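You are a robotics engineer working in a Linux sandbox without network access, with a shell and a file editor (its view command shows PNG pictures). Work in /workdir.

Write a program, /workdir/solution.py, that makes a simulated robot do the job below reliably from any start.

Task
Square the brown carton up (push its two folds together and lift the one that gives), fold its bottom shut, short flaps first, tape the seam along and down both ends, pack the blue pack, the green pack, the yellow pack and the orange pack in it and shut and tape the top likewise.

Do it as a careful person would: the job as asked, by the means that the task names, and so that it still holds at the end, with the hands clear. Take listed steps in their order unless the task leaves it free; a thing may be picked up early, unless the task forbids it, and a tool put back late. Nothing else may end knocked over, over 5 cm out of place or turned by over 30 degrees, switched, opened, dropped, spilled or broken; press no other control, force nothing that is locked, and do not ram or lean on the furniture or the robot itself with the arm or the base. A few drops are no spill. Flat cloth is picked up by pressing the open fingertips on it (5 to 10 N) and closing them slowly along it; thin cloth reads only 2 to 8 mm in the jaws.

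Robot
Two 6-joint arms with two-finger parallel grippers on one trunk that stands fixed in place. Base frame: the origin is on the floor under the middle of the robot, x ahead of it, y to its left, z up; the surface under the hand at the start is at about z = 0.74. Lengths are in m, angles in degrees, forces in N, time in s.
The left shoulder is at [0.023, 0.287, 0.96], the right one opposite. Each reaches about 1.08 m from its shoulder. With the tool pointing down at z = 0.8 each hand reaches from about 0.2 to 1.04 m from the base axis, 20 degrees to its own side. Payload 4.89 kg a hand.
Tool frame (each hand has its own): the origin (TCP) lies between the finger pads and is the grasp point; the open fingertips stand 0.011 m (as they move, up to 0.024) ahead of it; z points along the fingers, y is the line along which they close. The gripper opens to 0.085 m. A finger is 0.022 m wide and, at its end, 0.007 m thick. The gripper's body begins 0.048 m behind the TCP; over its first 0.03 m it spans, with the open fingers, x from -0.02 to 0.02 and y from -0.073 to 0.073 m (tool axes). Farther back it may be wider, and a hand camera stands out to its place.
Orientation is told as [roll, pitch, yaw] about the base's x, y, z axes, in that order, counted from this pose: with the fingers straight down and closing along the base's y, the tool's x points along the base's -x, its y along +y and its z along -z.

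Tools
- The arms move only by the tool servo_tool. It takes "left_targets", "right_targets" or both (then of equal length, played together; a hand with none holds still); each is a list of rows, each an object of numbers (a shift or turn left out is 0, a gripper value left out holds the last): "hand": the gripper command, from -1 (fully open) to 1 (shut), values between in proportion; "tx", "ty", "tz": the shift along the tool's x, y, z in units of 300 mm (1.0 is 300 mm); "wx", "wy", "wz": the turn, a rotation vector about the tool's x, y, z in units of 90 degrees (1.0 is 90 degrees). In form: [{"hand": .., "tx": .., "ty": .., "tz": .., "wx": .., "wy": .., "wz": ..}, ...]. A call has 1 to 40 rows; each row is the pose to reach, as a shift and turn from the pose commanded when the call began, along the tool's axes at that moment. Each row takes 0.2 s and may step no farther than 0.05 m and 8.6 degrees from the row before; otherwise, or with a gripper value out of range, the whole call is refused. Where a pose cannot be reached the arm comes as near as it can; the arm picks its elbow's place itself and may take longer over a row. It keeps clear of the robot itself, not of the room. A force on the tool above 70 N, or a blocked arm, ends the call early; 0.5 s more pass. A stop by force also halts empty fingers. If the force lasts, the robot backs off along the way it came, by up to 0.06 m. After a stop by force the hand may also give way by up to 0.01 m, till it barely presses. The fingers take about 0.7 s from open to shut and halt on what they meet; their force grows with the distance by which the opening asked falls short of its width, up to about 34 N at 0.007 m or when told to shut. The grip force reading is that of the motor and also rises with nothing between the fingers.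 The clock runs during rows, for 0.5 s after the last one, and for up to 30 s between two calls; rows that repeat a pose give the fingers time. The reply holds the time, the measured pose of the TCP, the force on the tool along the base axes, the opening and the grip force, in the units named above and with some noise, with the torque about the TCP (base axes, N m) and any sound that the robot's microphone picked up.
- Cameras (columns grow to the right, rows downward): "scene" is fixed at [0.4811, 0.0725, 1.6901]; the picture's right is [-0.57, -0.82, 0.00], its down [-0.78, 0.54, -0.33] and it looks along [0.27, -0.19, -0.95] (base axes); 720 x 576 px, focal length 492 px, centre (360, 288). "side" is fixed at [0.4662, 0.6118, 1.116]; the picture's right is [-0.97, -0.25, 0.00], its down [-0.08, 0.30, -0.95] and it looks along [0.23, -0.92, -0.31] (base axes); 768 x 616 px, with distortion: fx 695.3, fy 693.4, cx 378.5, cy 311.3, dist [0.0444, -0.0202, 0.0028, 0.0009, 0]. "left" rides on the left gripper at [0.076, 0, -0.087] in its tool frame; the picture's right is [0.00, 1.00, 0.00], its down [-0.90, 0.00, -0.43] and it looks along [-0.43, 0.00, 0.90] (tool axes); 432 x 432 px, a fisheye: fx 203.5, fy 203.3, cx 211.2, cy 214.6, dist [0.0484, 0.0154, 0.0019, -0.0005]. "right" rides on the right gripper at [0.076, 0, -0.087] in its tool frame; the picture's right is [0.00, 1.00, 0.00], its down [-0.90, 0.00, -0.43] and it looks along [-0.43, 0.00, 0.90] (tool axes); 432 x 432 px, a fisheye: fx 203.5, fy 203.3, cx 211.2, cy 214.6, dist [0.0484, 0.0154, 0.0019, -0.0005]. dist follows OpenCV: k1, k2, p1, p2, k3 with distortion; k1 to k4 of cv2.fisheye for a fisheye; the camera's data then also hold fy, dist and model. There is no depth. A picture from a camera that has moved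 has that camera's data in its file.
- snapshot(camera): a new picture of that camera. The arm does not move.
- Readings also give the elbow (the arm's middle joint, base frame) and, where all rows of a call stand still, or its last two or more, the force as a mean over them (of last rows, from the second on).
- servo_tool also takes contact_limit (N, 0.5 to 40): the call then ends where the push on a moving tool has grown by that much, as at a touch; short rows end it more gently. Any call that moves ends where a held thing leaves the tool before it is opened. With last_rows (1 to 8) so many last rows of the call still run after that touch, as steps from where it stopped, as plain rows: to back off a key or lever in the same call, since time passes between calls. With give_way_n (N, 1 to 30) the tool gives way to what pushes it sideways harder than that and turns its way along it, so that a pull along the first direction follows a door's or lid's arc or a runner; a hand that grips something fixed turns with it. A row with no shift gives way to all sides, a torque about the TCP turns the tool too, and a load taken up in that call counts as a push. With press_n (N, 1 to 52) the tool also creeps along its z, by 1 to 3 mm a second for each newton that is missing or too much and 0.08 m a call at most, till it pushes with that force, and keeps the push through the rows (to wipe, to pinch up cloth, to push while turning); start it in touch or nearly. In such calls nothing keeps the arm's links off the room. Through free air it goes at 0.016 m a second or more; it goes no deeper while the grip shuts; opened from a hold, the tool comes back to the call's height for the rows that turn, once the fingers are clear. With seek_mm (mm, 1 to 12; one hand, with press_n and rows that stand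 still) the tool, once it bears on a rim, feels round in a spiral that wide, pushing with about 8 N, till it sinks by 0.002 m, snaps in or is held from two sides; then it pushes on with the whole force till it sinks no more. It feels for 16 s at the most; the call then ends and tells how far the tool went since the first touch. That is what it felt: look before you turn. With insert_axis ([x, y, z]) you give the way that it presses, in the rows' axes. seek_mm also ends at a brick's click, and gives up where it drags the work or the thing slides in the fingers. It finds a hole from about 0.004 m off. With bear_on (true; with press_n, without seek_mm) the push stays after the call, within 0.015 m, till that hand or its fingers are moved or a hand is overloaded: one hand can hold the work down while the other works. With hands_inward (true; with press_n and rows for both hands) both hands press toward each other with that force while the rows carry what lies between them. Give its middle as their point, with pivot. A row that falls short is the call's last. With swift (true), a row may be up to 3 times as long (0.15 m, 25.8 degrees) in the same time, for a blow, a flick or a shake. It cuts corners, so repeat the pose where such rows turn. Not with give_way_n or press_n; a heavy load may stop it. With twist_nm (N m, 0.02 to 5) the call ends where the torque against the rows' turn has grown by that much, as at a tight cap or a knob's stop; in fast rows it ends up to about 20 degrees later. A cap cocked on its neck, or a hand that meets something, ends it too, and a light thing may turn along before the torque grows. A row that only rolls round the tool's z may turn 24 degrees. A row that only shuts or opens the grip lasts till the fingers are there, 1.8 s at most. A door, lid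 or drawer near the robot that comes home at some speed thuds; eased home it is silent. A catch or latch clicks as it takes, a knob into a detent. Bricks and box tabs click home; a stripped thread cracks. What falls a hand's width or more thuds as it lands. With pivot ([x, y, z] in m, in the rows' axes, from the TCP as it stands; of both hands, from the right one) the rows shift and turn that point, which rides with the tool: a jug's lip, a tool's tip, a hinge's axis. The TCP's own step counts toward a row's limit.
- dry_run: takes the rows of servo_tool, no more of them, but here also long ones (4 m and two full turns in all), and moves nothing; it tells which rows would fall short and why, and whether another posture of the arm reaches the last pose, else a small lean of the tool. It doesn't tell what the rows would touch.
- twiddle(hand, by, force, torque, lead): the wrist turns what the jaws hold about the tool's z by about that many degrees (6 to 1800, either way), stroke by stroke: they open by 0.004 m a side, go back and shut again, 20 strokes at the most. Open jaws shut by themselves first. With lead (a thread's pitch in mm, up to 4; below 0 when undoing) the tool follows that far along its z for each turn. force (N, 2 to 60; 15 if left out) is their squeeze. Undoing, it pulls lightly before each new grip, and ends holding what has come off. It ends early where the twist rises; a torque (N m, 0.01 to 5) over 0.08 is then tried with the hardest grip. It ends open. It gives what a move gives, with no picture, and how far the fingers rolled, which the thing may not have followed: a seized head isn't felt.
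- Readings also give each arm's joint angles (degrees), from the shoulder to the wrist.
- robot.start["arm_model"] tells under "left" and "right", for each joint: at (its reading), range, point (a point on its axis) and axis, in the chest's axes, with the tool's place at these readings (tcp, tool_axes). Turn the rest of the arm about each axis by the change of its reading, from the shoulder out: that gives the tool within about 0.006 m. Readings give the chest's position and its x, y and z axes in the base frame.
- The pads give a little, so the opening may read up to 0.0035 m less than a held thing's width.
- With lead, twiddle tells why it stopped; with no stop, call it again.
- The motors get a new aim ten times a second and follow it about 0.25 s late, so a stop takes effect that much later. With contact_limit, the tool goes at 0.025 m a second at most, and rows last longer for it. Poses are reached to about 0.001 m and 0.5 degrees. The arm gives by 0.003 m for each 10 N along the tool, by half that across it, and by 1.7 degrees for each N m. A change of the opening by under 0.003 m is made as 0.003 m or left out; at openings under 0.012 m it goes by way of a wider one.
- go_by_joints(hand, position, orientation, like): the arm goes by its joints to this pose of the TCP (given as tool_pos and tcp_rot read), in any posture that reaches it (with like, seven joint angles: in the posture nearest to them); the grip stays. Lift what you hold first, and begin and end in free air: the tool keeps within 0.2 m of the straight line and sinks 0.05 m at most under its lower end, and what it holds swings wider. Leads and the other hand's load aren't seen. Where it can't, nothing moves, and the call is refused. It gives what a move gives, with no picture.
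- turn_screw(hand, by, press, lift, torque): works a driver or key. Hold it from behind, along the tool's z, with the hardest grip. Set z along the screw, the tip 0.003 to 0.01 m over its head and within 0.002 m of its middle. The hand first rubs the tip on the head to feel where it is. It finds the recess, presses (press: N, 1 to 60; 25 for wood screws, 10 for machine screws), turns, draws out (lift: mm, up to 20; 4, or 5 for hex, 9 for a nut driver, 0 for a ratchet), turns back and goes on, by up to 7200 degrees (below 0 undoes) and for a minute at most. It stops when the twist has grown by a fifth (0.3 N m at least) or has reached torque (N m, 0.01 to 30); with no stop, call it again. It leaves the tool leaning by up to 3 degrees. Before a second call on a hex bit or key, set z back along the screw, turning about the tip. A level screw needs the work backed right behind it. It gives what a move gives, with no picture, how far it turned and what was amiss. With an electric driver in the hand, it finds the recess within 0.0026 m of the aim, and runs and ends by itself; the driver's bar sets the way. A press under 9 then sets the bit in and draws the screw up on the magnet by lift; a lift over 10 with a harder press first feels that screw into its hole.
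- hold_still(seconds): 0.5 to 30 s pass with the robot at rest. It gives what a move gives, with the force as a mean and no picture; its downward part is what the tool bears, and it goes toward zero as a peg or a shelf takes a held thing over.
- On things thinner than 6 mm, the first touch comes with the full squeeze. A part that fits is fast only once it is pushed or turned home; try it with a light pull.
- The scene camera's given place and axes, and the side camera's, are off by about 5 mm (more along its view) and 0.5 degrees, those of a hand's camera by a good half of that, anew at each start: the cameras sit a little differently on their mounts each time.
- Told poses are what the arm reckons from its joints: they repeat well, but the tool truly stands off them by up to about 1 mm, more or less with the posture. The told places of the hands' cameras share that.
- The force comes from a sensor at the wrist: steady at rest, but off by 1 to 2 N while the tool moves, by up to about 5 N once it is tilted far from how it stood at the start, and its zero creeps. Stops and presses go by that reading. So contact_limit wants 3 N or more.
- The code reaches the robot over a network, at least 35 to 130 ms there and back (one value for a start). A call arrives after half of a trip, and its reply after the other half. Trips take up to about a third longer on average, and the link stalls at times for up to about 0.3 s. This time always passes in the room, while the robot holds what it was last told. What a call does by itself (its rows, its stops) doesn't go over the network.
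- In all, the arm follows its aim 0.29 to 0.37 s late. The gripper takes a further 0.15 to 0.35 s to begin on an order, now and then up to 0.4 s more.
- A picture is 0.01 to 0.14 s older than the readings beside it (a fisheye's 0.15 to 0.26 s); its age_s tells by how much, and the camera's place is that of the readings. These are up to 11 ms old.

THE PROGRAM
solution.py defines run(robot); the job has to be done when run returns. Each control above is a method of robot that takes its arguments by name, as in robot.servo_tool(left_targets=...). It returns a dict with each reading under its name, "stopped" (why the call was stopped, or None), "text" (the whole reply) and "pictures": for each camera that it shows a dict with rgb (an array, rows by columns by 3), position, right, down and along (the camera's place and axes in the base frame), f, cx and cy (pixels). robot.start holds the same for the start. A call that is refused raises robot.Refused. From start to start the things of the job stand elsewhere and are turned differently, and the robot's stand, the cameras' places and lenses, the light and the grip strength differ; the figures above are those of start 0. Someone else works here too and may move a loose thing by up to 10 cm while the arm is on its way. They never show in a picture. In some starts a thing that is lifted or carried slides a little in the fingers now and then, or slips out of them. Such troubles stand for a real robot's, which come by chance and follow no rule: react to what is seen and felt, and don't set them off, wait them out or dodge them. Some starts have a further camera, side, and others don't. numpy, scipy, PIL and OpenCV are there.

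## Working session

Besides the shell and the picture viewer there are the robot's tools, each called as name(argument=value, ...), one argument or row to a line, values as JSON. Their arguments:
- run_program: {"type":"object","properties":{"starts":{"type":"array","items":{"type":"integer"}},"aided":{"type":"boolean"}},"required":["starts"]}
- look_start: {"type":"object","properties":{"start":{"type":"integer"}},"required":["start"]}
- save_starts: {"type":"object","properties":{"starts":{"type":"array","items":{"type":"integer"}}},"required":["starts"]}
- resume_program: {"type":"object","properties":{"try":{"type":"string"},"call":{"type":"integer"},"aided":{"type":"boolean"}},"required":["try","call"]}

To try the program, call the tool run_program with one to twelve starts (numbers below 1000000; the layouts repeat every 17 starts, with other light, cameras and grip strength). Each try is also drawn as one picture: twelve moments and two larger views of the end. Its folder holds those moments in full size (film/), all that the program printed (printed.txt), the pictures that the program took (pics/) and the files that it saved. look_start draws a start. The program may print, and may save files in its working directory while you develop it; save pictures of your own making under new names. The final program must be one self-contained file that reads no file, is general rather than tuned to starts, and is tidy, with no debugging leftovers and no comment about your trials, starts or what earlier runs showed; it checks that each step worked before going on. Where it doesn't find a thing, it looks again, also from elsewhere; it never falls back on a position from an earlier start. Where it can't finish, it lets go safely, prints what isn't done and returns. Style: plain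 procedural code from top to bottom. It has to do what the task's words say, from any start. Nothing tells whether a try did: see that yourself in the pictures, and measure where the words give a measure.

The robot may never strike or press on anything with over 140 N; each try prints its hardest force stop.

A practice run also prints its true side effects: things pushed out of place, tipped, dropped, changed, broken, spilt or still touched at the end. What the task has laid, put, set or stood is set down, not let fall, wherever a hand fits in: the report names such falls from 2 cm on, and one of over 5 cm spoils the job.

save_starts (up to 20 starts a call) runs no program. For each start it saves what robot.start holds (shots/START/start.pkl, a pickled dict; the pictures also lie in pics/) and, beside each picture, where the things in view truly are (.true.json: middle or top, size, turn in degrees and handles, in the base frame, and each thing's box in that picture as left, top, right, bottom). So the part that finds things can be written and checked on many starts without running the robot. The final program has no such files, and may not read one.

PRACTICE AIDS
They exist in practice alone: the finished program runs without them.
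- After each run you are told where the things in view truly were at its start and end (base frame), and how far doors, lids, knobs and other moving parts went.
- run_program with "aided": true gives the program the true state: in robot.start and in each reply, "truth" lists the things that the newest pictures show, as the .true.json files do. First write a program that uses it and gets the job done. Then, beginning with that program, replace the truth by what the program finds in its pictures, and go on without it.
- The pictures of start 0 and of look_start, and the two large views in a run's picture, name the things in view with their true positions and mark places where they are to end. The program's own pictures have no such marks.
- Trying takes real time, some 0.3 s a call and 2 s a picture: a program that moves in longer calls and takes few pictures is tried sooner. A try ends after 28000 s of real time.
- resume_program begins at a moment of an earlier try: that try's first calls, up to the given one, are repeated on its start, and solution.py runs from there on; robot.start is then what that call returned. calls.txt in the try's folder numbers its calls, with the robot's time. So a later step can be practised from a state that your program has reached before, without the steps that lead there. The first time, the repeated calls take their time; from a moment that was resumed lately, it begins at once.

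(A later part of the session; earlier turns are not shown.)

```bash
cd /workdir; cat dev/kin.py dev/fake.py dev/g.py dev/p.py dev/w.py
```

```text
from L import *
import pickle
ST=pickle.load(open('/workdir/shots/0/start.pkl','rb')); AM=ST['arm_model']; CH=np.array([0,0,.96])
J=[0,1,3,4,5,6]
def fk(h,q):
    m=AM[h]; T=np.eye(4); F=[]; ax=[]; pt=[]
    for k,j in enumerate(J):
        a=unit(m['axis'][j]); p=np.array(m['point'][j])+CH
        ax.append(T[:3,:3]@a); pt.append(T[:3,:3]@p+T[:3,3])
        R=Rot.from_rotvec(a*np.radians(q[k]-m['at'][j])).as_matrix(); T=T@pose(p-R@p,R)
    U,_,V=np.linalg.svd(np.array(m['tool_axes']).T)
    return T@pose(np.array(m['tcp'])+CH,U@V),np.array(ax),np.array(pt)
def ik(h,T,q):
    q=np.array(q,float); lim=np.array([AM[h]['range'][j] for j in J])
    for it in range(30):
        A,ax,pt=fk(h,q); e=np.r_[T[:3,3]-A[:3,3],.3*Rot.from_matrix(T[:3,:3]@A[:3,:3].T).as_rotvec()]
        if np.linalg.norm(e)<2e-4: break
        Jm=np.vstack([np.cross(ax,A[:3,3]-pt).T,.3*ax.T])
        dq=np.degrees(Jm.T@np.linalg.solve(Jm@Jm.T+1e-5*np.eye(6),e)); dq*=min(1,15/abs(dq).max())
        q=np.clip(q+dq,lim[:,0],lim[:,1])
    return q,np.linalg.norm(e)
def caps(h,q):
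    T,ax,pt=fk(h,q); s=1 if h=='left' else -1; n=ax[1]*s   # outward
    tp=lambda *p:(T@[*p,1])[:3]; z=T[:3,2]; w3=tp(0,0,-.242); r=unit(w3-pt[4])
    return [('upper',pt[1],pt[2]-n*.131,.058),('elbow',pt[2]-n*.16,pt[2]+n*.0,.058),('fore',pt[2],pt[3],.042),('w1',pt[3]+n*.02,pt[3]-n*.07,.042),
            ('w2',pt[4]-r*.02,pt[4]+r*.05,.042),('w3',w3-z*.02,w3+z*.08,.042),('hand',tp(0,0,-.15),tp(0,0,-.085),.042),('cam',tp(.04,0,-.12),tp(.078,0,-.095),.024)]
def segd(a,b,c,d):
    t=np.linspace(0,1,12)[:,None]; return np.linalg.norm((a+t*(b-a))[:,None]-(c+t*(d-c))[None],axis=-1).min()
def armgap(ql,qr):
    return min((segd(a,b,c,d)-r-s,n,m) for n,a,b,r in caps('left',ql) for m,c,d,s in caps('right',qr))
def selfgap(h,q):
    C=caps(h,q); return min((segd(a,b,c,d)-r-s,n,m) for n,a,b,r in C[:3] for m,c,d,s in C[5:])
def q0(h,st=ST): return np.array(st[h+'_joint angles'])[J]
def follow(h,q,poses):
    A=fk(h,q)[0]; out=[]
    for B in poses:
        d,a=dist(A,B); n=int(max(d/.04,a/8))+1; w=0; jump=0
        for k in range(n):
            q2,e=ik(h,interp(A,B,(k+1)/n),q); w=max(w,e); jump=max(jump,abs(q2-q).max()); q=q2
        out.append((q,w,jump)); A=B
    return out
"""kinematic stand-in for the robot: python3 fake.py [pickle of a reply] ; runs ../solution.py"""
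import sys, pickle, importlib.util
from kin import *
class Refused(Exception): pass
class Fake:
    Refused=Refused
    def __init__(s,st,verbose=True):
        s.q={h:q0(h,st) for h in('left','right')}; s.cmd={h:fk(h,s.q[h])[0] for h in s.q}; s.t=0; s.gap={h:.085 for h in s.q}; s.n=0
        s.start=dict(st); s.start.update(s.reply()); s.start['pictures']=st.get('pictures'); s.verbose=verbose; s.bad=[]
    def reply(s,text=''):
        r={'time':s.t,'stopped':None,'text':text,'pictures':{}}
        for h in s.q:
            T=fk(h,s.q[h])[0]; r[h+'_tool_pos']=[round(float(x),4) for x in T[:3,3]]; r[h+'_tcp_rot']=[round(float(x),2) for x in R2rpy(T[:3,:3])]
            r[h+'_wrist_force']=[0,0,0]; r[h+'_moment']=[0,0,0]; r[h+'_finger_gap']=s.gap[h]; r[h+'_gripper_force']=0
            r[h+'_joint angles']=[round(float(x),1) for x in np.insert(s.q[h],2,0)]
        return r
    def servo_tool(s,left_targets=None,right_targets=None,**kw):
        A={h:t for h,t in(('left',left_targets),('right',right_targets)) if t}; n=len(next(iter(A.values()))); base=dict(s.cmd); s.n+=1
        worst=(1,); wself=(1,); we=0; wj=0; q3=180
        for i in range(n):
            for h,t in A.items():
                w=t[i]; D=pose(np.array([w.get(k,0) for k in('tx','ty','tz')])*.3,Rot.from_rotvec(np.array([w.get(k,0) for k in('wx','wy','wz')])*np.pi/2).as_matrix())
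                T=base[h]@D; d=dist(s.cmd[h],T); assert d[0]<.0501 and d[1]<8.61,d
                s.cmd[h]=T; q,e=ik(h,T,s.q[h]); wj=max(wj,abs(q-s.q[h]).max()); s.q[h]=q; q3=min(q3,q[2])
                if e>we: we=e; wh=(h,i,np.round(q))
                if 'hand' in w: s.gap[h]=(1-w['hand'])/2*.085
                wself=min(wself,selfgap(h,q)+(h,))
            worst=min(worst,armgap(s.q['left'],s.q['right']))
        s.t+=.2*n+.5; msg=[]
        if we>.002: msg.append('REACH %.3f %s'%(we,wh))
        elif q3<18: msg.append('elbow %.0f'%q3)
        if worst[0]<.025: msg.append('ARMS %.3f %s %s'%worst)
        if wself[0]<.02: msg.append('SELF %.3f %s %s %s'%wself)
        if wj>25: msg.append('JUMP %.0f'%wj)
        if msg:
            f=sys._getframe(); L=[]
            while f:
                if f.f_code.co_filename.endswith('solution.py') and f.f_code.co_name not in('play','move'): L.append('%s:%d'%(f.f_code.co_name,f.f_lineno))
                f=f.f_back
            s.bad.append((L,msg))
            if s.verbose: print('   !! call',s.n,L,msg)
        return s.reply()
    def hold_still(s,seconds=1): return s.reply()
    def snapshot(s,camera): r=s.reply(); r['pictures']={camera:None}; return r
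def load_solution():
    sp=importlib.util.spec_from_file_location('solution','/workdir/solution.py'); m=importlib.util.module_from_spec(sp); sp.loader.exec_module(m); return m
if __name__=='__main__':
    a=sys.argv[1]
    st=pickle.load(open(a,'rb')) if a.endswith('pkl') else dict(zip(('left_joint angles','right_joint angles'),eval(a)))
    m=load_solution(); m.FAKE=True; f=Fake(st); m.run(f); print('end',f.t,f.reply()['left_joint angles'],f.reply()['right_joint angles'])
GRIPX=-.062; BETA=38
ROLLER=np.array([.142,-.051,0])
def gun_in_tool(beta=45):
    b=np.radians(beta); z=np.array([np.sin(b),0,-np.cos(b)])
    return pose(np.array([GRIPX,-.016,0])-z*.004,axes(z,x=[-1,0,0]))   # tool in gun frame
def work(p,d,theta):
    """tool pose with the roller centre at p, travelling along d, handle leaning theta toward d"""
    t=np.radians(theta); gx=-UP*np.cos(t)-d*np.sin(t); gz=np.cross(UP,d)
    return at(p,np.c_[gx,np.cross(gz,gx),gz],ROLLER)@gun_in_tool()
def roller(): return (meas('right')@np.linalg.inv(gun_in_tool())@[*ROLLER,1])[:3]
HL,HW,HH,FL=.1085,.0785,.048,.076
def boxframe(T):
    """columns u,v,w; origin box centre (from truth)"""
    if FAKE: return None
    A=[];B=[]
    for e,s in(('bottom',-1),('top',1)):
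        for n,p in(('front',[0,s*.048,-.0768]),('back',[0,s*.048,.0768]),('left',[-.1068,s*.0435,0]),('right',[.1068,s*.0435,0])):
            t=T.get(f'brown carton {n} {e} flap')
            if t: A.append(p); B.append(t['pivot'])
    for n,p in(('',[0,0,-.0768]),(' back wall',[0,0,.0768]),(' left wall',[-.1068,0,0]),(' right wall',[.1068,0,0])):
        t=T.get('brown carton'+n)
        if t: A.append(p); B.append(t['centre'])
    A=np.array(A);B=np.array(B); R=Rot.align_vectors(B-B.mean(0),A-A.mean(0))[0].as_matrix()
    F=pose(B.mean(0)-R@A.mean(0),R); print('  box',F[:3,3],'u',R[:,0],'v',R[:,1],'res %.4f'%abs(A@R.T+F[:3,3]-B).max(),len(A))
    return F
def angles(tag):
    if FAKE: return {}
    T={}
    for c in('scene','side'): snap(c); T.update(truth())
    print('  <%s>'%tag,{n.replace('brown carton ','').replace(' flap','').replace(' bottom','B').replace(' top','T'):t['now'] for n,t in T.items() if 'now' in t and abs(t['now'])>.5 and n[-9:] not in('back wall','left wall')})
    return T
def open_tube(robot,o,a,slide=.06,top=147):
    u=np.array([np.cos(a),np.sin(a),0]); gap=.05; tl=tiplen(gap)
    grip(left=gap2g(gap),right=gap2g(gap))
    def Lp(uu,z,t):
        t=np.radians(t); return at(o+u*uu+UP*(z+.022*np.sin(t)),axes(u*np.sin(t)-UP*np.cos(t),x=-u),[-.011,0,tl])
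    def Rp(uu,z,t):
        t=np.radians(t); return at(o+u*uu+UP*z,axes(u*np.sin(t)-UP*np.cos(t),x=u),[-.011,0,tl-.008])
    sl=lambda deg: slide*np.clip((deg-50)/35,0,1)
    def arc(deg,pre):
        b=np.radians(deg); P=np.array([.105+.149*np.cos(b),.003+.149*np.sin(b)]); d=unit(P-[-.105,.003])
        k=np.clip((deg-70)/15,0,1); d=unit(d*(1-k)+k*np.array([.2,1])); P=P-d*pre
        return Rp(P[0]+sl(deg),P[1],np.clip((deg-10)*.55,0,45))
    move(left=Lp(-.115,.12,0),right=Rp(.262,.12,0))
    move(left=Lp(-.115,.001,0),right=Rp(.262,.009,0),v=.02)
    move(left=Lp(-.100,.001,0),right=Rp(.241,.009,0),v=.003)
    D=(10,20,35,50,60,70,80,86)
    move(right=[arc(d,.011 if d<30 else .004 if d<60 else 0) for d in D],left=[Lp(-.102+sl(d),.001,np.clip((d-50)*.6,0,20)) for d in D],v=.01); brief('open'); angles('open')
    move(left=[shift(S['cmd']['left'],-u*.05+UP*.05),shift(S['cmd']['left'],-u*.25+UP*.22)])
    move(right=[arc(d,.003) for d in(100,115,130,top)],v=.01); brief('over','right'); angles('over')
    move(right=[arc(d,-.003) for d in(130,115,100,90)],v=.01)
    move(right=[shift(S['cmd']['right'],UP*.03),Rp(.3,.28,0)],v=.02)
def flip(c,a,hw,g0,dg,c2,yaw=0,alpha=30,gap=.06,rad=.155):
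    f=np.cross(UP,a); tl=tiplen(gap); al=np.radians(alpha); g=np.radians(g0); e=-UP*np.cos(g)-f*np.sin(g)
    H=lambda s,out: at(c+s*a*(hw+out),axes(-s*a*np.sin(al)+e*np.cos(al),x=s*a),[-.011,0,tl])
    grip(left=gap2g(gap),right=gap2g(gap))
    move(left=[shift(H(-1,.03),UP*.18),H(-1,.02)],right=[shift(H(1,.03),UP*.18),H(1,.02)])
    move(left=H(-1,-.004),right=H(1,-.004),v=.005); brief('squeeze')
    def M(p,k): R=rot(UP,yaw*k)@rot(a,-dg*k); return pose(p-R@c,R)
    up=lambda k:np.r_[(c+(c2-c)*k)[:2],ZT+rad]
    Ms=[M(up(0),0)]+[M(up(k),k) for k in np.linspace(0,1,16)[1:]]
    move(left=[m@H(-1,-.004) for m in Ms],right=[m@H(1,-.004) for m in Ms],v=.02); brief('flipped')
    m=M(c2,1); move(left=m@H(-1,-.004),right=m@H(1,-.004),v=.006); brief('down')
    move(left=m@H(-1,.025),right=m@H(1,.025),v=.006)
    a2=m[:3,:3]@a; move(left=pose((m@H(-1,.04))[:3,3]+UP*.18,axes(-UP+a2*.5,x=-a2)),right=pose((m@H(1,.03))[:3,3]+UP*.18,axes(-UP,x=a2)))
def fold_pose(h,inw,phi,r,tilt,gap):
    p,t=np.radians(phi),np.radians(tilt); n=-inw*np.cos(p)+UP*np.sin(p)
    R=axes(inw*np.sin(t)-UP*np.cos(t),x=-inw)
    return at(h+r*(inw*np.sin(p)+UP*np.cos(p))+n*(.002+.011*abs(n@R[:,0])),R,[0,0,tiplen(gap)])
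def touch(p,n,R,gap,side=0):
    """tool pose whose fingertip (side +-1: that finger along tool y; 0: both) lies on the plane through p with normal n"""
    half=.0035 if side else gap/2+.007
    return at(p+n*(.011*abs(n@R[:,0])+half*abs(n@R[:,1])),R,[0,side*(gap/2+.0035),tiplen(gap)])
def on_flap(h,inw,phi,r,R,gap,side=0,press=0):
    p=np.radians(phi); n=-inw*np.cos(p)+UP*np.sin(p)
    return touch(h+r*(inw*np.sin(p)+UP*np.cos(p))+n*(.00175-press),n,R,gap,side)
def force(h): return np.array(S['last'][h+'_wrist_force'],float)
def bear(h,n,want,most=.015):
    """step against n until the tool is pushed back along n with want"""
    gone=0
    for k in range(8):
        e=want-force(h)@n
        if abs(e)<1.5 or FAKE: break
        s=np.clip(e*.0004,-.004,min(.003,most-gone)); gone+=s
        move(**{h:shift(S['cmd'][h],-n*s)})
    print('   bear',h,k,'gone %.4f'%gone,force(h))
c=np.array([0.74,-0.1043,0.864]); a=unit([.7002,-.7139,0]); f=np.cross(UP,a); d=-a
def W(u,z,th,w=0): return work(c+a*u+UP*z+f*w,d,th)
def look(tag):
    r=roller()-c; F=force('right'); Fl=force('left')
    print('[%s] t=%.1f roller u=%.4f w=%.4f z=%.4f  F u=%.1f w=%.1f z=%.1f  Mf=%.2f | left u=%.1f w=%.1f z=%.1f'%(tag,S['last']['time'],r@a,r@f,r[2],F@a,F@f,F[2],np.dot(S['last']['right_moment'],f),Fl@a,Fl@f,Fl[2]))
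def pics():
    if FAKE: return
    T=angles('p'); g=T.get('red tape gun'); b=T.get('brown carton')
    print('     gun',g and (g['centre'],g['yaw'],g['tilt']),'box',b and (b['centre'],b['yaw']),[n for n in T if not n.startswith('brown') and 'pack' not in n])
```

```bash
cd /workdir; for f in e7 e11 e12 e13 e14 e15 e16 e17; do echo "#### $f"; cat dev/$f.py; done; cat dev/lay.py; python3 dev/lay.py
```

```text
#### e7
def run(robot):
    init(robot)
    T=truth(robot.start); c=T['brown carton']
    open_tube(robot,np.array([*c['centre'][:2],ZT]),np.radians(c['yaw']))
    F=boxframe(angles('free')); c=F[:3,3]; a=unit(F[:3,0]*[1,1,0])
    flip(c,a,HL,-70,90,np.array([.74,-.12,ZT+.124]),yaw=0)
    F=boxframe(angles('stood')); c=F[:3,3]; a=unit(F[:3,0]*[1,1,0]); gap=.04
    grip(left=gap2g(gap),right=gap2g(gap))
    P=lambda s,phi,r=.052: fold_pose(c+s*a*.1068+UP*.0435,-s*a,phi,r,20,gap)
    move(left=[shift(P(-1,-20),UP*.06),P(-1,-20)],right=[shift(P(1,-20),UP*.06),P(1,-20)])
    for a0,top in ((0,90),(30,145)):
        A=np.linspace(a0,top,8)
        move(left=[P(-1,x) for x in A],right=[P(1,x) for x in A],v=.01); brief(top); angles(top)
        A=np.linspace(top,a0+20,6)
        move(left=[P(-1,x) for x in A],right=[P(1,x) for x in A],v=.01); angles('rel')
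    move(left=shift(P(-1,20),UP*.1),right=shift(P(1,20),UP*.1)); boxframe(angles('free'))
#### e11
def run(robot):
    init(robot)
    c=np.array([ 0.7388,-0.12,0.864 ]); a=unit([.0321,-.9995,0])
    flip(c,a,HL,0,0,np.array([.745,-.10,ZT+.124]),yaw=42.5,rad=.13)
    c=np.array([ 0.7455,-0.1003,0.864 ]); a=unit([1,-1,0]); f=np.cross(UP,a); boxframe(angles('turned'))
    grip(left=1,right=-1)
    Rr=axes(-UP,x=-f); sd=np.sign(Rr[:,1]@a); w=-.03
    A=lambda phi: on_flap(c+a*.1068+f*w+UP*.0435,-a,phi,.06,Rr,.085,sd)
    Rl=axes(-UP+a*.8,x=-a)
    B=lambda phi: on_flap(c-a*.1068+f*w+UP*.0435,a,phi,np.interp(phi,[10,80],[.058,.028]),Rl,0)
    move(right=[shift(A(-15),UP*.05),A(-15)],left=[shift(B(-15),UP*.05),B(-15)])
    move(right=[A(x) for x in(0,15,30,42,52,62)],left=[B(x) for x in(0,15,30,50,70,90)],v=.008); brief('mid'); angles('mid')
    move(right=[A(x) for x in(75,85,96)],left=[B(x) for x in(97,97,97)],v=.008); brief('short'); angles('short')
    Rl=axes(-UP+a*.6-f*.4,x=-a); P=lambda phi,pr=0: on_flap(c+f*.0768+UP*.048,-f,phi,np.interp(phi,[0,90],[.064,.054]),Rl,0,press=pr)
    b=shift(B(97),-a*.03+UP*.03); 
    move(left=[b,shift(b,UP*.09-a*.02),shift(P(-15),UP*.05+f*.02),P(-15)]); brief('held'); boxframe(angles('held'))
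    for X in ((0,15,30),(45,60),(75,90)):
        move(left=[P(x) for x in X],v=.008,contact_limit=25); brief(X); angles('long')
    move(left=P(90,.004)); brief('pressed'); boxframe(angles('one'))
    gap=.06; Rq=axes(-UP-a*.4,x=a); sd=np.sign(Rq[:,1]@-f)
    Q=lambda phi,pr=0: on_flap(c+a*.045-f*.0768+UP*.048,f,phi,.062-.018*max(phi,0)/90,Rq,gap,sd,pr)
    move(right=[shift(A(96),UP*.02),shift(A(96),UP*.1-f*.02)],v=.02); brief('one'); angles('one'); grip(right=gap2g(gap))
    move(right=[shift(Q(-15),UP*.05),Q(-15)])
    for X in ((0,15,30),(45,60),(75,90)):
        move(right=[Q(x) for x in X],v=.008,contact_limit=25); brief(X); angles('long')
    move(right=Q(90,.005)); brief('pressed')
    move(left=shift(P(90),UP*.03)); gap=.05; grip(left=gap2g(gap))
    H=lambda h: touch(c-a*.085+UP*(.05+h),UP,axes(-UP+a*.7,x=-a),gap)
    move(left=H(.02)); move(left=H(-.005),v=.005); brief('hold')
    move(right=[shift(Q(90),UP*.1),pose([.6,-.4,1.1],R0)]); brief('hold','left'); boxframe(angles('hold')); dump()
#### e12
def run(robot):
    init(robot)
    c=np.array([ 0.7405,-0.1045,0.864 ]); a=unit([1,-1.01,0]); f=np.cross(UP,a)
    bear('left',UP,13); angles('one')
    Rr=axes(-UP,x=-f); T=S['cmd']['right']
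    Rq=axes(-UP+f*.45-a*.15,x=-f)
    Q=lambda phi,pr=0: on_flap(c+a*.005-f*.0768+UP*.048,f,phi,np.interp(phi,[0,90],[.064,.052]),Rq,0,press=pr)
    move(right=[shift(T,UP*.02),shift(T,UP*.1-f*.02)],v=.02); brief('one'); boxframe(angles('one')); grip(right=1)
    move(right=[shift(Q(-15),UP*.05),Q(-15)])
    for X in ((0,15,30),(45,60),(75,90)):
        move(right=[Q(x) for x in X],v=.008,contact_limit=25); brief(X); angles('long')
    bear('right',UP,13); boxframe(angles('two'))
    gap=.05; Rl=axes(-UP+a*.7,x=-a); sd=np.sign(Rl[:,1]@f)
    H=lambda phi: on_flap(c-a*.085+f*.0768+UP*.048,-f,phi,np.interp(phi,[30,90],[.06,.0768-gap/2-.0035]),Rl,gap,sd)
    T=S['cmd']['left']; move(left=[shift(T,UP*.02+f*.005),shift(T,UP*.045+f*.03)],v=.015); grip(left=gap2g(gap))
    move(left=H(25)); angles('rel'); move(left=[H(x) for x in(45,60,75,90)],v=.008); brief('hold')
    bear('left',UP,10)
    move(right=[shift(Q(90),UP*.1),pose([.6,-.4,1.1],R0)]); brief('hold','left'); bear('left',UP,18); boxframe(angles('hold')); dump()
#### e13
def run(robot):
    init(robot)
    move(right=W(.16,.1,0),w=5); move(right=W(.135,-.005,0),v=.02); look('ready'); pics()
    for u in(.12,.116,.112,.108): move(right=W(u,-.005,0),v=.004); look('wall')
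    pics()
    for z in(.01,.025,.04,.05): move(right=W(.108,z,0),v=.005); look('up')
    pics()
    for u,z in((.109,.055),(.107,.057),(.09,.056),(.06,.056)): move(right=W(u,z,0),v=.004); look('top')
    pics()
    for u,z in((.03,.055),(0,.054)): move(right=W(u,z,0),v=.008); look('top')
    pics(); dump()
#### e14
def run(robot):
    init(robot); S['cmd']['right']=W(.108,.024,0)
    move(right=W(.110,.04,10),v=.005); look('up')
    move(right=W(.112,.052,20),v=.005); look('up')
    for u,z in((.112,.058),(.108,.0605),(.102,.060),(.09,.058),(.075,.057)): move(right=W(u,z,20),v=.004); look('top')
    pics()
    for u,z in((.05,.057),(.02,.057)): move(right=W(u,z,25),v=.008); look('top')
    pics()
    T=S['cmd']['left']; move(left=shift(T,UP*.012),v=.003); look('left up'); pics()
    move(left=shift(T,UP*.04-a*.03),v=.01); look('left up'); pics(); dump()
#### e15
def run(robot):
    init(robot); S['cmd']['right']=W(.02,.057,25)
    H=lambda h: touch(c-a*.05+f*.058+UP*(.05+h),UP,axes(-UP+a*.5-f*.6,x=-a),0)
    move(left=H(.04)); grip(left=1); move(left=H(.01)); move(left=H(-.003),v=.004); bear('left',UP,14); look('hold')
    for u,th in((-.02,30),(-.06,40),(-.1,50)): move(right=W(u,.056,th),v=.008,w=3); look('top')
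    pics()
    for u,z in((-.108,.056),(-.112,.053),(-.114,.048),(-.114,.035)): move(right=W(u,z,58),v=.004,w=3); look('corner')
    pics()
    for z in(.015,-.006): move(right=W(-.114,z,58),v=.005); look('down')
    pics()
    for th in(52,47,43,39,35):
        r=move(right=W(-.114,-.006,th),w=2); look(th)
        if 'snap' in r['text']: break
    pics()
    move(right=W(-.13,-.006,th),v=.004); look('off'); pics(); dump()
#### e16
def run(robot):
    init(robot); S['cmd']['right']=W(-.1,.056,50)
    for u,z in((-.112,.058),(-.121,.056),(-.123,.048),(-.121,.04),(-.114,.035)): move(right=W(u,z,58),v=.004,w=3); look('corner')
    pics()
    for z in(.015,-.006): move(right=W(-.114,z,58),v=.005); look('down')
    pics()
    for th in(52,47,43,39,35):
        r=move(right=W(-.114,-.006,th),w=2); look(th)
        if 'snap' in r['text']: break
    pics()
    move(right=W(-.13,-.006,th),v=.004); look('off'); pics(); dump()
#### e17
def run(robot):
    init(robot)
    move(right=[W(-.15,0,45),W(-.15,.1,45)]); move(left=shift(S['cmd']['left'],UP*.1+f*.03)); grip(left=-1)
    g=np.array([.838,-.416,.769]); G=pose(g,rot(UP,31)); P=G@gun_in_tool(45)
    move(right=[W(0,.2,10,-.15),shift(P,UP*.12)],w=6); snap('right'); print(truth().get('red tape gun'))
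    move(right=shift(P,UP*.02),v=.02); brief('low','right'); move(right=shift(P,UP*-.005),v=.004,contact_limit=3); brief('down','right'); grip(right=gap2g(.06),n=4)
    move(right=shift(P,UP*.15),v=.02); snap('right'); print(truth().get('red tape gun'))
    move(left=cam_pose(c-a*.25+UP*.14,c-a*.1+UP*.02,UP)); snap('left')
    move(right=cam_pose(c+a*.17-f*.12+UP*.14,c+a*.1+UP*.0,UP)); snap('right'); pics(); dump()
import cv2, numpy as np, sys, json, pickle, glob
for i in range(17):
    T={}
    for f in glob.glob(f'shots/{i}/pics/*.true.json'):
        for t in json.load(open(f))['things']: T[t['name']]=t
    s=pickle.load(open(f'shots/{i}/start.pkl','rb'))
    print(i, list(s['pictures'])[3:], s['pictures']['scene']['position'], round(s['pictures']['scene']['f']), s['left_tool_pos'], s['right_tool_pos'])
    o=''
    for n in ['brown carton','brown carton inside','red tape gun','blue pack','green pack','yellow pack','orange pack']:
        t=T.get(n)
        if t: o+=' %s %s %s|'%(n.replace('brown ','')[:8],t.get('centre',t.get('top'))[:2],t['yaw'])
    print(o)
    ex=[n for n in T if not n.startswith('brown') and n not in ['red tape gun','blue pack','green pack','yellow pack','orange pack']]
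    if ex: print('  extra',[T[n] for n in ex])
names=set()
for f in glob.glob('shots/*/pics/*.true.json'):
    for t in json.load(open(f))['things']: names.add(t['name'])
print(names)
for f in glob.glob('shots/3/pics/*.true.json'):
    for t in json.load(open(f))['things']: T[t['name']]=t
T={}
for f in glob.glob('shots/3/pics/*.true.json'):
    for t in json.load(open(f))['things']: T[t['name']]=t
for n,t in T.items(): t.pop('box',0); print(t)
0 ['side'] [0.4811 0.0725 1.6901] 492 [0.5946, 0.1316, 1.0643] [0.5382, -0.3472, 0.9734]
 carton [0.782, -0.224] -101.0| carton i [0.741, -0.217] -101.0| red tape [0.768, -0.574] 5.0| blue pac [0.623, 0.027] -38.0| green pa [0.771, -0.018] 150.0| yellow p [0.85, 0.106] -177.0| orange p [0.859, 0.014] 99.0|
1 ['side'] [ 0.4635 -0.2582  1.6773] 618 [0.6757, 0.1776, 1.0131] [0.5901, -0.3441, 1.0824]
 carton [0.769, -0.147] -72.0| carton i [0.729, -0.16] -72.0| blue pac [0.76, 0.042] -166.0| green pa [0.863, 0.034] 162.0| yellow p [0.898, 0.149] 161.0| orange p [0.761, 0.16] 49.0|
2 ['side'] [0.4293 0.277  2.068 ] 750 [0.5934, 0.327, 1.0005] [0.5355, -0.1654, 1.0448]
 carton i [0.789, -0.075] -109.0| blue pac [0.656, 0.085] -68.0| green pa [0.884, 0.115] -31.0| yellow p [0.748, 0.169] 111.0| orange p [0.655, 0.175] 11.0|
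3 ['side'] [ 0.5616 -0.0451  1.7657] 586 [0.6, 0.2888, 1.076] [0.5572, -0.2444, 1.025]
 carton [0.714, -0.076] -88.0| carton i [0.672, -0.077] -88.0| blue pac [0.682, 0.174] -83.0| green pa [0.806, 0.1] 136.0| yellow p [0.885, 0.236] -180.0| orange p [0.774, 0.201] 86.0|
4 ['side'] [ 0.6326 -0.2373  1.7478] 645 [0.5312, 0.1781, 0.9893] [0.7152, -0.3766, 0.9786]
 carton i [0.812, -0.112] -84.0| red tape [0.903, -0.473] 7.0| blue pac [0.705, 0.086] -6.0| green pa [0.814, 0.116] -61.0| yellow p [0.924, 0.195] -68.0| orange p [0.722, 0.224] -47.0|
  extra [{'name': 'yellow lead', 'centre': [0.788, -0.71, 0.743], 'corners': [[0.89, -0.685, 0.746], [0.702, -0.692, 0.742], [0.702, -0.728, 0.742], [0.89, -0.735, 0.746]], 'top_z': 0.746, 'box': [-40, 236, -14, 281]}]
5 ['side'] [0.6039 0.0805 1.7296] 558 [0.538, 0.1586, 1.0579] [0.5742, -0.3083, 1.0214]
 carton [0.726, -0.178] -70.0| carton i [0.686, -0.192] -70.0| blue pac [0.934, 0.125] -163.0| green pa [0.799, 0.041] -58.0| yellow p [0.83, 0.149] 53.0| orange p [0.681, 0.13] -102.0|
6 ['side'] [0.6438 0.1483 1.7563] 627 [0.5446, 0.132, 1.0436] [0.6914, -0.3622, 1.0444]
 carton [0.837, -0.238] -132.0| carton i [0.806, -0.21] -132.0| red tape [0.865, -0.608] 10.0| blue pac [0.857, -0.03] 163.0| green pa [0.805, 0.066] 44.0| yellow p [0.918, 0.086] 163.0| orange p [0.661, 0.107] 87.0|
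7 ['side'] [0.5387 0.0035 1.7393] 579 [0.5952, 0.2433, 1.0385] [0.5919, -0.3954, 1.0093]
 carton [0.876, -0.182] -74.0| carton i [0.836, -0.193] -74.0| blue pac [0.805, 0.122] 61.0| green pa [0.864, 0.014] 45.0| yellow p [0.916, 0.112] -76.0| orange p [1.002, 0.0] -66.0|
8 ['side'] [0.4968 0.0358 1.747 ] 494 [0.5332, 0.1721, 1.0163] [0.5418, -0.2442, 0.9996]
 carton [0.712, -0.146] -68.0| carton i [0.673, -0.161] -68.0| blue pac [0.622, 0.172] -162.0| green pa [0.869, 0.078] -129.0| yellow p [0.765, 0.087] -147.0| orange p [0.78, 0.195] -38.0|
9 ['side'] [ 0.523  -0.1645  1.7628] 588 [0.5565, 0.236, 1.0078] [0.6359, -0.2669, 1.0221]
 carton [0.647, -0.168] -80.0| carton i [0.605, -0.176] -80.0| blue pac [0.625, 0.077] 120.0| green pa [0.582, 0.184] 174.0| yellow p [0.744, 0.021] 37.0| orange p [0.813, 0.204] 68.0|
10 ['side'] [ 0.7501 -0.3227  1.7731] 602 [0.644, 0.0616, 0.994] [0.6059, -0.5242, 1.0187]
 carton [0.827, -0.314] -66.0| carton i [0.788, -0.331] -66.0| red tape [0.935, -0.642] -6.0| blue pac [0.8, -0.103] -9.0| green pa [0.933, -0.106] -156.0| yellow p [0.885, 0.009] 160.0| orange p [0.776, -0.011] 52.0|
11 ['side'] [ 0.3304 -0.1599  1.7051] 721 [0.5456, 0.129, 1.0215] [0.5586, -0.389, 1.01]
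 carton [0.769, -0.21] -101.0| carton i [0.728, -0.202] -101.0| red tape [0.812, -0.602] 8.0| blue pac [0.629, -0.029] -148.0| green pa [0.636, 0.111] -91.0| yellow p [0.835, 0.087] -82.0| orange p [0.77, -0.042] -166.0|
12 ['side'] [ 0.371  -0.1184  1.7401] 701 [0.6717, 0.1909, 1.0173] [0.5596, -0.3294, 1.0679]
 carton [0.741, -0.242] -88.0| carton i [0.699, -0.243] -88.0| blue pac [0.645, -0.05] 126.0| green pa [0.749, -0.062] 92.0| yellow p [0.87, -0.078] -127.0| orange p [0.8, 0.068] -160.0|
13 ['side'] [0.532  0.0277 1.7491] 491 [0.5375, 0.1587, 1.0164] [0.6108, -0.2501, 1.0703]
 carton i [0.684, -0.105] -90.0| blue pac [0.626, 0.149] -49.0| green pa [0.889, 0.072] -158.0| yellow p [0.805, 0.134] 123.0| orange p [0.726, 0.104] 85.0|
14 ['side'] [0.5729 0.1133 1.7169] 564 [0.5198, 0.2096, 1.0031] [0.574, -0.3145, 0.9904]
 carton [0.733, -0.145] -71.0| carton i [0.693, -0.158] -71.0| red tape [0.82, -0.512] 9.0| blue pac [0.748, 0.202] -4.0| green pa [0.728, 0.121] -163.0| yellow p [0.925, 0.141] 13.0| orange p [0.645, 0.196] -100.0|
15 ['side'] [0.5805 0.0469 1.7554] 467 [0.5352, 0.1662, 1.0036] [0.6054, -0.2934, 0.9928]
 carton i [0.78, -0.182] -67.0| red tape [0.83, -0.553] 21.0| blue pac [0.779, 0.026] 110.0| green pa [0.67, 0.143] -121.0| yellow p [0.682, -0.021] -111.0| orange p [0.838, 0.146] 162.0|
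16 ['side'] [ 0.5879 -0.1567  1.7727] 642 [0.5162, 0.2183, 1.0049] [0.6874, -0.3888, 1.0168]
 carton i [0.745, -0.137] -69.0| red tape [0.901, -0.504] -1.0| blue pac [0.665, 0.065] -115.0| green pa [0.795, 0.107] -18.0| yellow p [0.938, 0.098] 48.0| orange p [0.743, 0.206] 43.0|
  extra [{'name': 'yellow lead', 'centre': [0.738, -0.71, 0.743], 'corners': [[0.84, -0.685, 0.746], [0.652, -0.692, 0.742], [0.652, -0.728, 0.742], [0.84, -0.735, 0.746]], 'top_z': 0.746, 'box': [-40, 234, -21, 271]}]
{'brown carton right bottom flap', 'orange pack', 'brown carton front top flap', 'brown carton left bottom flap', 'brown carton left wall', 'brown carton right top flap', 'brown carton left top flap', 'yellow pack', 'green pack', 'red tape gun', 'brown carton inside', 'yellow lead', 'brown carton', 'blue pack', 'brown carton front bottom flap', 'brown carton back bottom flap', 'brown carton right wall', 'brown carton back wall', 'brown carton back top flap'}
{'name': 'brown carton', 'centre': [0.714, -0.076, 0.742], 'size': [0.21, 0.096, 0.004], 'yaw': -88.0, 'tilt': 0, 'foot_top_z': [0.74, 0.743]}
{'name': 'blue pack', 'centre': [0.682, 0.174, 0.757], 'size': [0.072, 0.056, 0.034], 'yaw': -83.0, 'tilt': 0, 'foot_top_z': [0.74, 0.774]}
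{'name': 'brown carton inside', 'top': [0.672, -0.077, 0.818], 'size': [0.198, 0.138], 'yaw': -88.0}
{'name': 'green pack', 'centre': [0.806, 0.1, 0.755], 'size': [0.066, 0.045, 0.03], 'yaw': 136.0, 'tilt': 0, 'foot_top_z': [0.74, 0.77]}
{'name': 'yellow pack', 'centre': [0.885, 0.236, 0.753], 'size': [0.06, 0.036, 0.026], 'yaw': -180.0, 'tilt': 0, 'foot_top_z': [0.74, 0.766]}
{'name': 'orange pack', 'centre': [0.774, 0.201, 0.754], 'size': [0.075, 0.04, 0.028], 'yaw': 86.0, 'tilt': 0, 'foot_top_z': [0.74, 0.768]}
{'name': 'brown carton back bottom flap', 'centre': [0.633, -0.229, 0.751], 'handles': [[0.605, -0.264, 0.751]], 'moves': 'turns', 'axis': [0.04, -1.0, 0.0], 'pivot': [0.672, -0.227, 0.751], 'now': 0.0, 'shut_open': [90.0, 0.0]}
{'name': 'brown carton right bottom flap', 'centre': [0.638, -0.259, 0.744], 'handles': [[0.608, -0.236, 0.744]], 'moves': 'turns', 'axis': [-0.04, 1.0, -0.03], 'pivot': [0.677, -0.257, 0.744], 'now': -0.0, 'shut_open': [90.0, 0.0]}
{'name': 'brown carton back wall', 'centre': [0.72, -0.226, 0.751], 'moves': 'turns', 'axis': [-1.0, -0.04, 0.0], 'pivot': [0.724, -0.33, 0.749], 'now': 178.0, 'shut_open': [90.0, 0.0]}
{'name': 'brown carton right wall', 'centre': [0.721, -0.256, 0.744], 'moves': 'turns', 'axis': [-1.0, -0.04, 0.0], 'pivot': [0.718, -0.181, 0.743], 'now': 2.0, 'shut_open': [90.0, 0.0]}
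{'name': 'brown carton front bottom flap', 'centre': [0.628, -0.079, 0.742], 'handles': [[0.597, -0.046, 0.742]], 'moves': 'turns', 'axis': [-0.04, 1.0, 0.0], 'pivot': [0.666, -0.077, 0.742], 'now': 0.0, 'shut_open': [90.0, 0.0]}
{'name': 'brown carton left bottom flap', 'centre': [0.631, -0.049, 0.748], 'handles': [[0.602, -0.074, 0.749]], 'moves': 'turns', 'axis': [0.04, -1.0, 0.03], 'pivot': [0.669, -0.047, 0.748], 'now': 0.0, 'shut_open': [90.0, 0.0]}
{'name': 'brown carton back top flap', 'centre': [0.806, -0.222, 0.751], 'handles': [[0.836, -0.221, 0.751]], 'moves': 'turns', 'axis': [-0.04, 1.0, 0.0], 'pivot': [0.768, -0.224, 0.751], 'now': 0.0, 'shut_open': [90.0, 0.0]}
{'name': 'brown carton right top flap', 'centre': [0.803, -0.253, 0.744], 'handles': [[0.833, -0.252, 0.744]], 'moves': 'turns', 'axis': [0.04, -1.0, 0.03], 'pivot': [0.765, -0.254, 0.744], 'now': -0.0, 'shut_open': [90.0, 0.0]}
{'name': 'brown carton left wall', 'centre': [0.713, -0.046, 0.748], 'moves': 'turns', 'axis': [-1.0, -0.04, 0.0], 'pivot': [0.716, -0.121, 0.749], 'now': 2.0, 'shut_open': [90.0, 0.0]}
{'name': 'brown carton front top flap', 'centre': [0.801, -0.073, 0.742], 'handles': [[0.83, -0.072, 0.742]], 'moves': 'turns', 'axis': [0.04, -1.0, 0.0], 'pivot': [0.762, -0.074, 0.742], 'now': 0.0, 'shut_open': [90.0, 0.0]}
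```

```bash
cd /workdir; cat dev/show.py dev/b.sh; ls shots/0/pics; python3 dev/show.py dev/v.png 0.62 4 'shots/[0-7]/pics/000_scene.png'; ls runs/022_start3 runs/022_start3/pics | head -60
```

```text
import cv2, numpy as np, sys, glob
# usage: show.py out scale cols files...   (file[:x0,y0,x1,y1])
out,sc,cols=sys.argv[1],float(sys.argv[2]),int(sys.argv[3])
L=[]
for f in sys.argv[4:]:
    f,*c=f.split(':')
    for g in sorted(glob.glob(f)):
        im=cv2.imread(g)
        if c:
            x0,y0,x1,y1=map(int,c[0].split(',')); im=im[y0:y1,x0:x1]
        im=cv2.resize(im,None,fx=sc,fy=sc,interpolation=cv2.INTER_CUBIC if sc>1 else cv2.INTER_AREA)
        cv2.putText(im,g.split('/')[-1][:-4],(4,16),0,.55,(0,255,0),2); L.append(im)
H=max(i.shape[0] for i in L); W=max(i.shape[1] for i in L)
L=[cv2.copyMakeBorder(i,0,H-i.shape[0],0,W-i.shape[1],0) for i in L]
while len(L)%cols: L.append(np.zeros_like(L[0]))
cv2.imwrite(out,np.vstack([np.hstack(L[i:i+cols]) for i in range(0,len(L),cols)]))
#!/bin/bash
cd /workdir/dev; cat lib.py cam.py > L.py; cat L.py "$@" > ../solution.py; python3 -m py_compile ../solution.py
000_left.json
000_left.png
000_left.true.json
000_right.json
000_right.png
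000_right.true.json
000_scene.json
000_scene.png
000_scene.true.json
000_side.json
000_side.png
000_side.true.json
runs/022_start3:
calls.txt
film
film.png
last.pkl
pics
printed.txt
solution.py

runs/022_start3/pics:
200_side.json
200_side.png
206_right.json
206_right.png
212_right.json
212_right.png
215_left.json
215_left.png
217_right.json
217_right.png
218_scene.json
218_scene.png
219_side.json
219_side.png
```

View /workdir/dev/v.png

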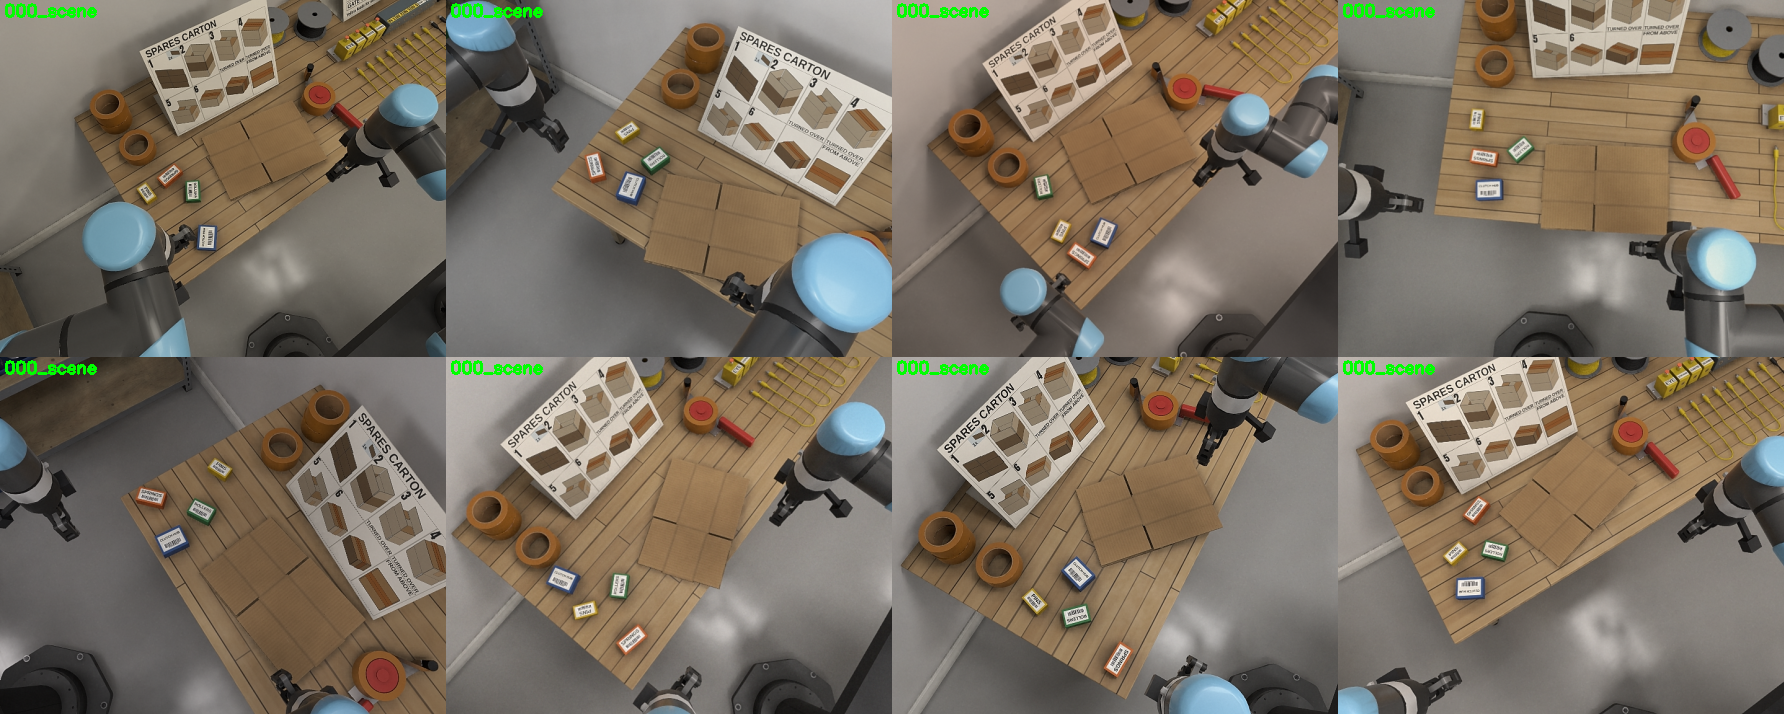

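```bash
cd /workdir; ls runs/017_start3/pics runs/018_start3/pics | grep png | tr '\n' ' '; python3 dev/show.py dev/v.png 1 4 'runs/022_start3/pics/20*_right.png' 'runs/022_start3/pics/212_right.png' 'runs/017_start3/pics/*_right.png' 'runs/022_start3/pics/215_left.png'; cat dev/e10.py | head -30; cat runs/017_start3/solution.py | tail -25
```

```text
116_side.png 127_scene.png 128_side.png 132_scene.png 133_side.png 138_scene.png 139_side.png 144_scene.png 145_side.png 148_scene.png 149_side.png 128_scene.png 129_side.png 134_scene.png 135_side.png 140_scene.png 141_side.png 146_scene.png 147_side.png 150_scene.png 151_side.png def roller(): return (meas('right')@np.linalg.inv(gun_in_tool())@[*ROLLER,1])[:3]
def run(robot):
    init(robot)
    c=np.array([ 0.7455,-0.1003,0.864 ]); a=unit([1,-1,0]); f=np.cross(UP,a); gap=.05
    H=lambda s,out,t: at(c+s*a*(HL+out),axes(-s*a*np.sin(np.radians(t))-UP*np.cos(np.radians(t)),x=s*a),[-.011,0,tiplen(.06)])
    move(left=shift(H(-1,.04,20),UP*.05),right=shift(H(1,.04,0),UP*.05))
    move(left=shift(H(-1,.04,20),UP*.18),right=shift(H(1,.04,-5),UP*.18))
    grip(left=1,right=-1)
    Rr=axes(-UP+f*.3,x=-f); Rs=lambda h: touch(c-f*.03+UP*(.045+h),UP,Rr,.085)
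    Rl=axes(-UP+a*.6-f*.15,x=-a); P=lambda phi,pr=0: on_flap(c-a*.05+f*.0768+UP*.048,-f,phi,.055,Rl,0,press=pr)
    move(right=Rs(.12),left=shift(P(-20),UP*.06)); move(right=[Rs(.03)],left=P(-20)); move(right=Rs(-.002),v=.008); brief('short'); angles('short')
    for A in ((0,15,30),(45,60),(75,90)):
        move(left=[P(x) for x in A],v=.01); brief(A); angles('long')
    move(left=P(90,.004)); brief('pressed')
    gap=.06; Rq=axes(-UP-a*.1,x=a); sd=np.sign(Rq[:,1]@-f)
    Q=lambda phi,pr=0: on_flap(c+a*.05-f*.0768+UP*.048,f,phi,.056-.012*max(phi,0)/90,Rq,gap,sd,pr)
    move(right=[Rs(.03),Rs(.1)],v=.02); angles('one'); grip(right=gap2g(gap))
    move(right=[shift(Q(-20),UP*.06),Q(-20)])
    for A in ((0,15,30),(45,60),(75,90)):
        move(right=[Q(x) for x in A],v=.01); brief(A); angles('long')
    move(right=Q(90,.004)); brief('pressed')
    move(left=shift(P(90),UP*.03)); gap=.07; grip(left=gap2g(gap))
    H=lambda h: touch(c-a*.085+UP*(.05+h),UP,axes(-UP+a*.7,x=-a),gap)
    move(left=H(.02)); move(left=H(-.004),v=.005); brief('hold')
    move(right=[shift(Q(90),UP*.1),pose([.6,-.4,1.1],R0)]); brief('hold','left'); boxframe(angles('hold')); dump()
        move(**{h:shift(S['cmd'][h],-n*s)})
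    print('   bear',h,k,'gone %.4f'%gone,force(h))
c=np.array([0.74,-0.1043,0.864]); a=unit([.7002,-.7139,0]); f=np.cross(UP,a); d=-a
def W(u,z,th,w=0): return work(c+a*u+UP*z+f*w,d,th)
def look(tag):
    r=roller()-c; F=force('right'); Fl=force('left')
    print('[%s] t=%.1f roller u=%.4f w=%.4f z=%.4f  F u=%.1f w=%.1f z=%.1f  Mf=%.2f | left u=%.1f w=%.1f z=%.1f'%(tag,S['last']['time'],r@a,r@f,r[2],F@a,F@f,F[2],np.dot(S['last']['right_moment'],f),Fl@a,Fl@f,Fl[2]))
def pics():
    if FAKE: return
    T=angles('p'); g=T.get('red tape gun'); b=T.get('brown carton')
    print('     gun',g and (g['centre'],g['yaw'],g['tilt']),'box',b and (b['centre'],b['yaw']),[n for n in T if not n.startswith('brown') and 'pack' not in n])
def run(robot):
    init(robot)
    g=np.array([.838,-.416,.769]); G=pose(g,rot(UP,31)); P=G@gun_in_tool(38)
    move(right=shift(P,UP*.12)); grip(right=gap2g(.06)); move(right=P,v=.02); grip(right=1,n=4)
    move(right=shift(P,UP*.2),v=.02)
    move(right=W(.16,.1,0),w=5); move(right=W(.135,-.005,0),v=.02); look('ready'); pics()
    for u in(.12,.116,.112): move(right=W(u,-.005,0),v=.004); look('wall')
    pics()
    for z in(.01,.025,.04,.05): move(right=W(.112,z,0),v=.005); look('up')
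    pics()
    for u,z in((.111,.055),(.107,.057),(.09,.057),(.06,.057)): move(right=W(u,z,0),v=.004); look('top')
    pics()
    for u,z in((.03,.057),(0,.057)): move(right=W(u,z,0),v=.008); look('top')
    pics(); dump()
```

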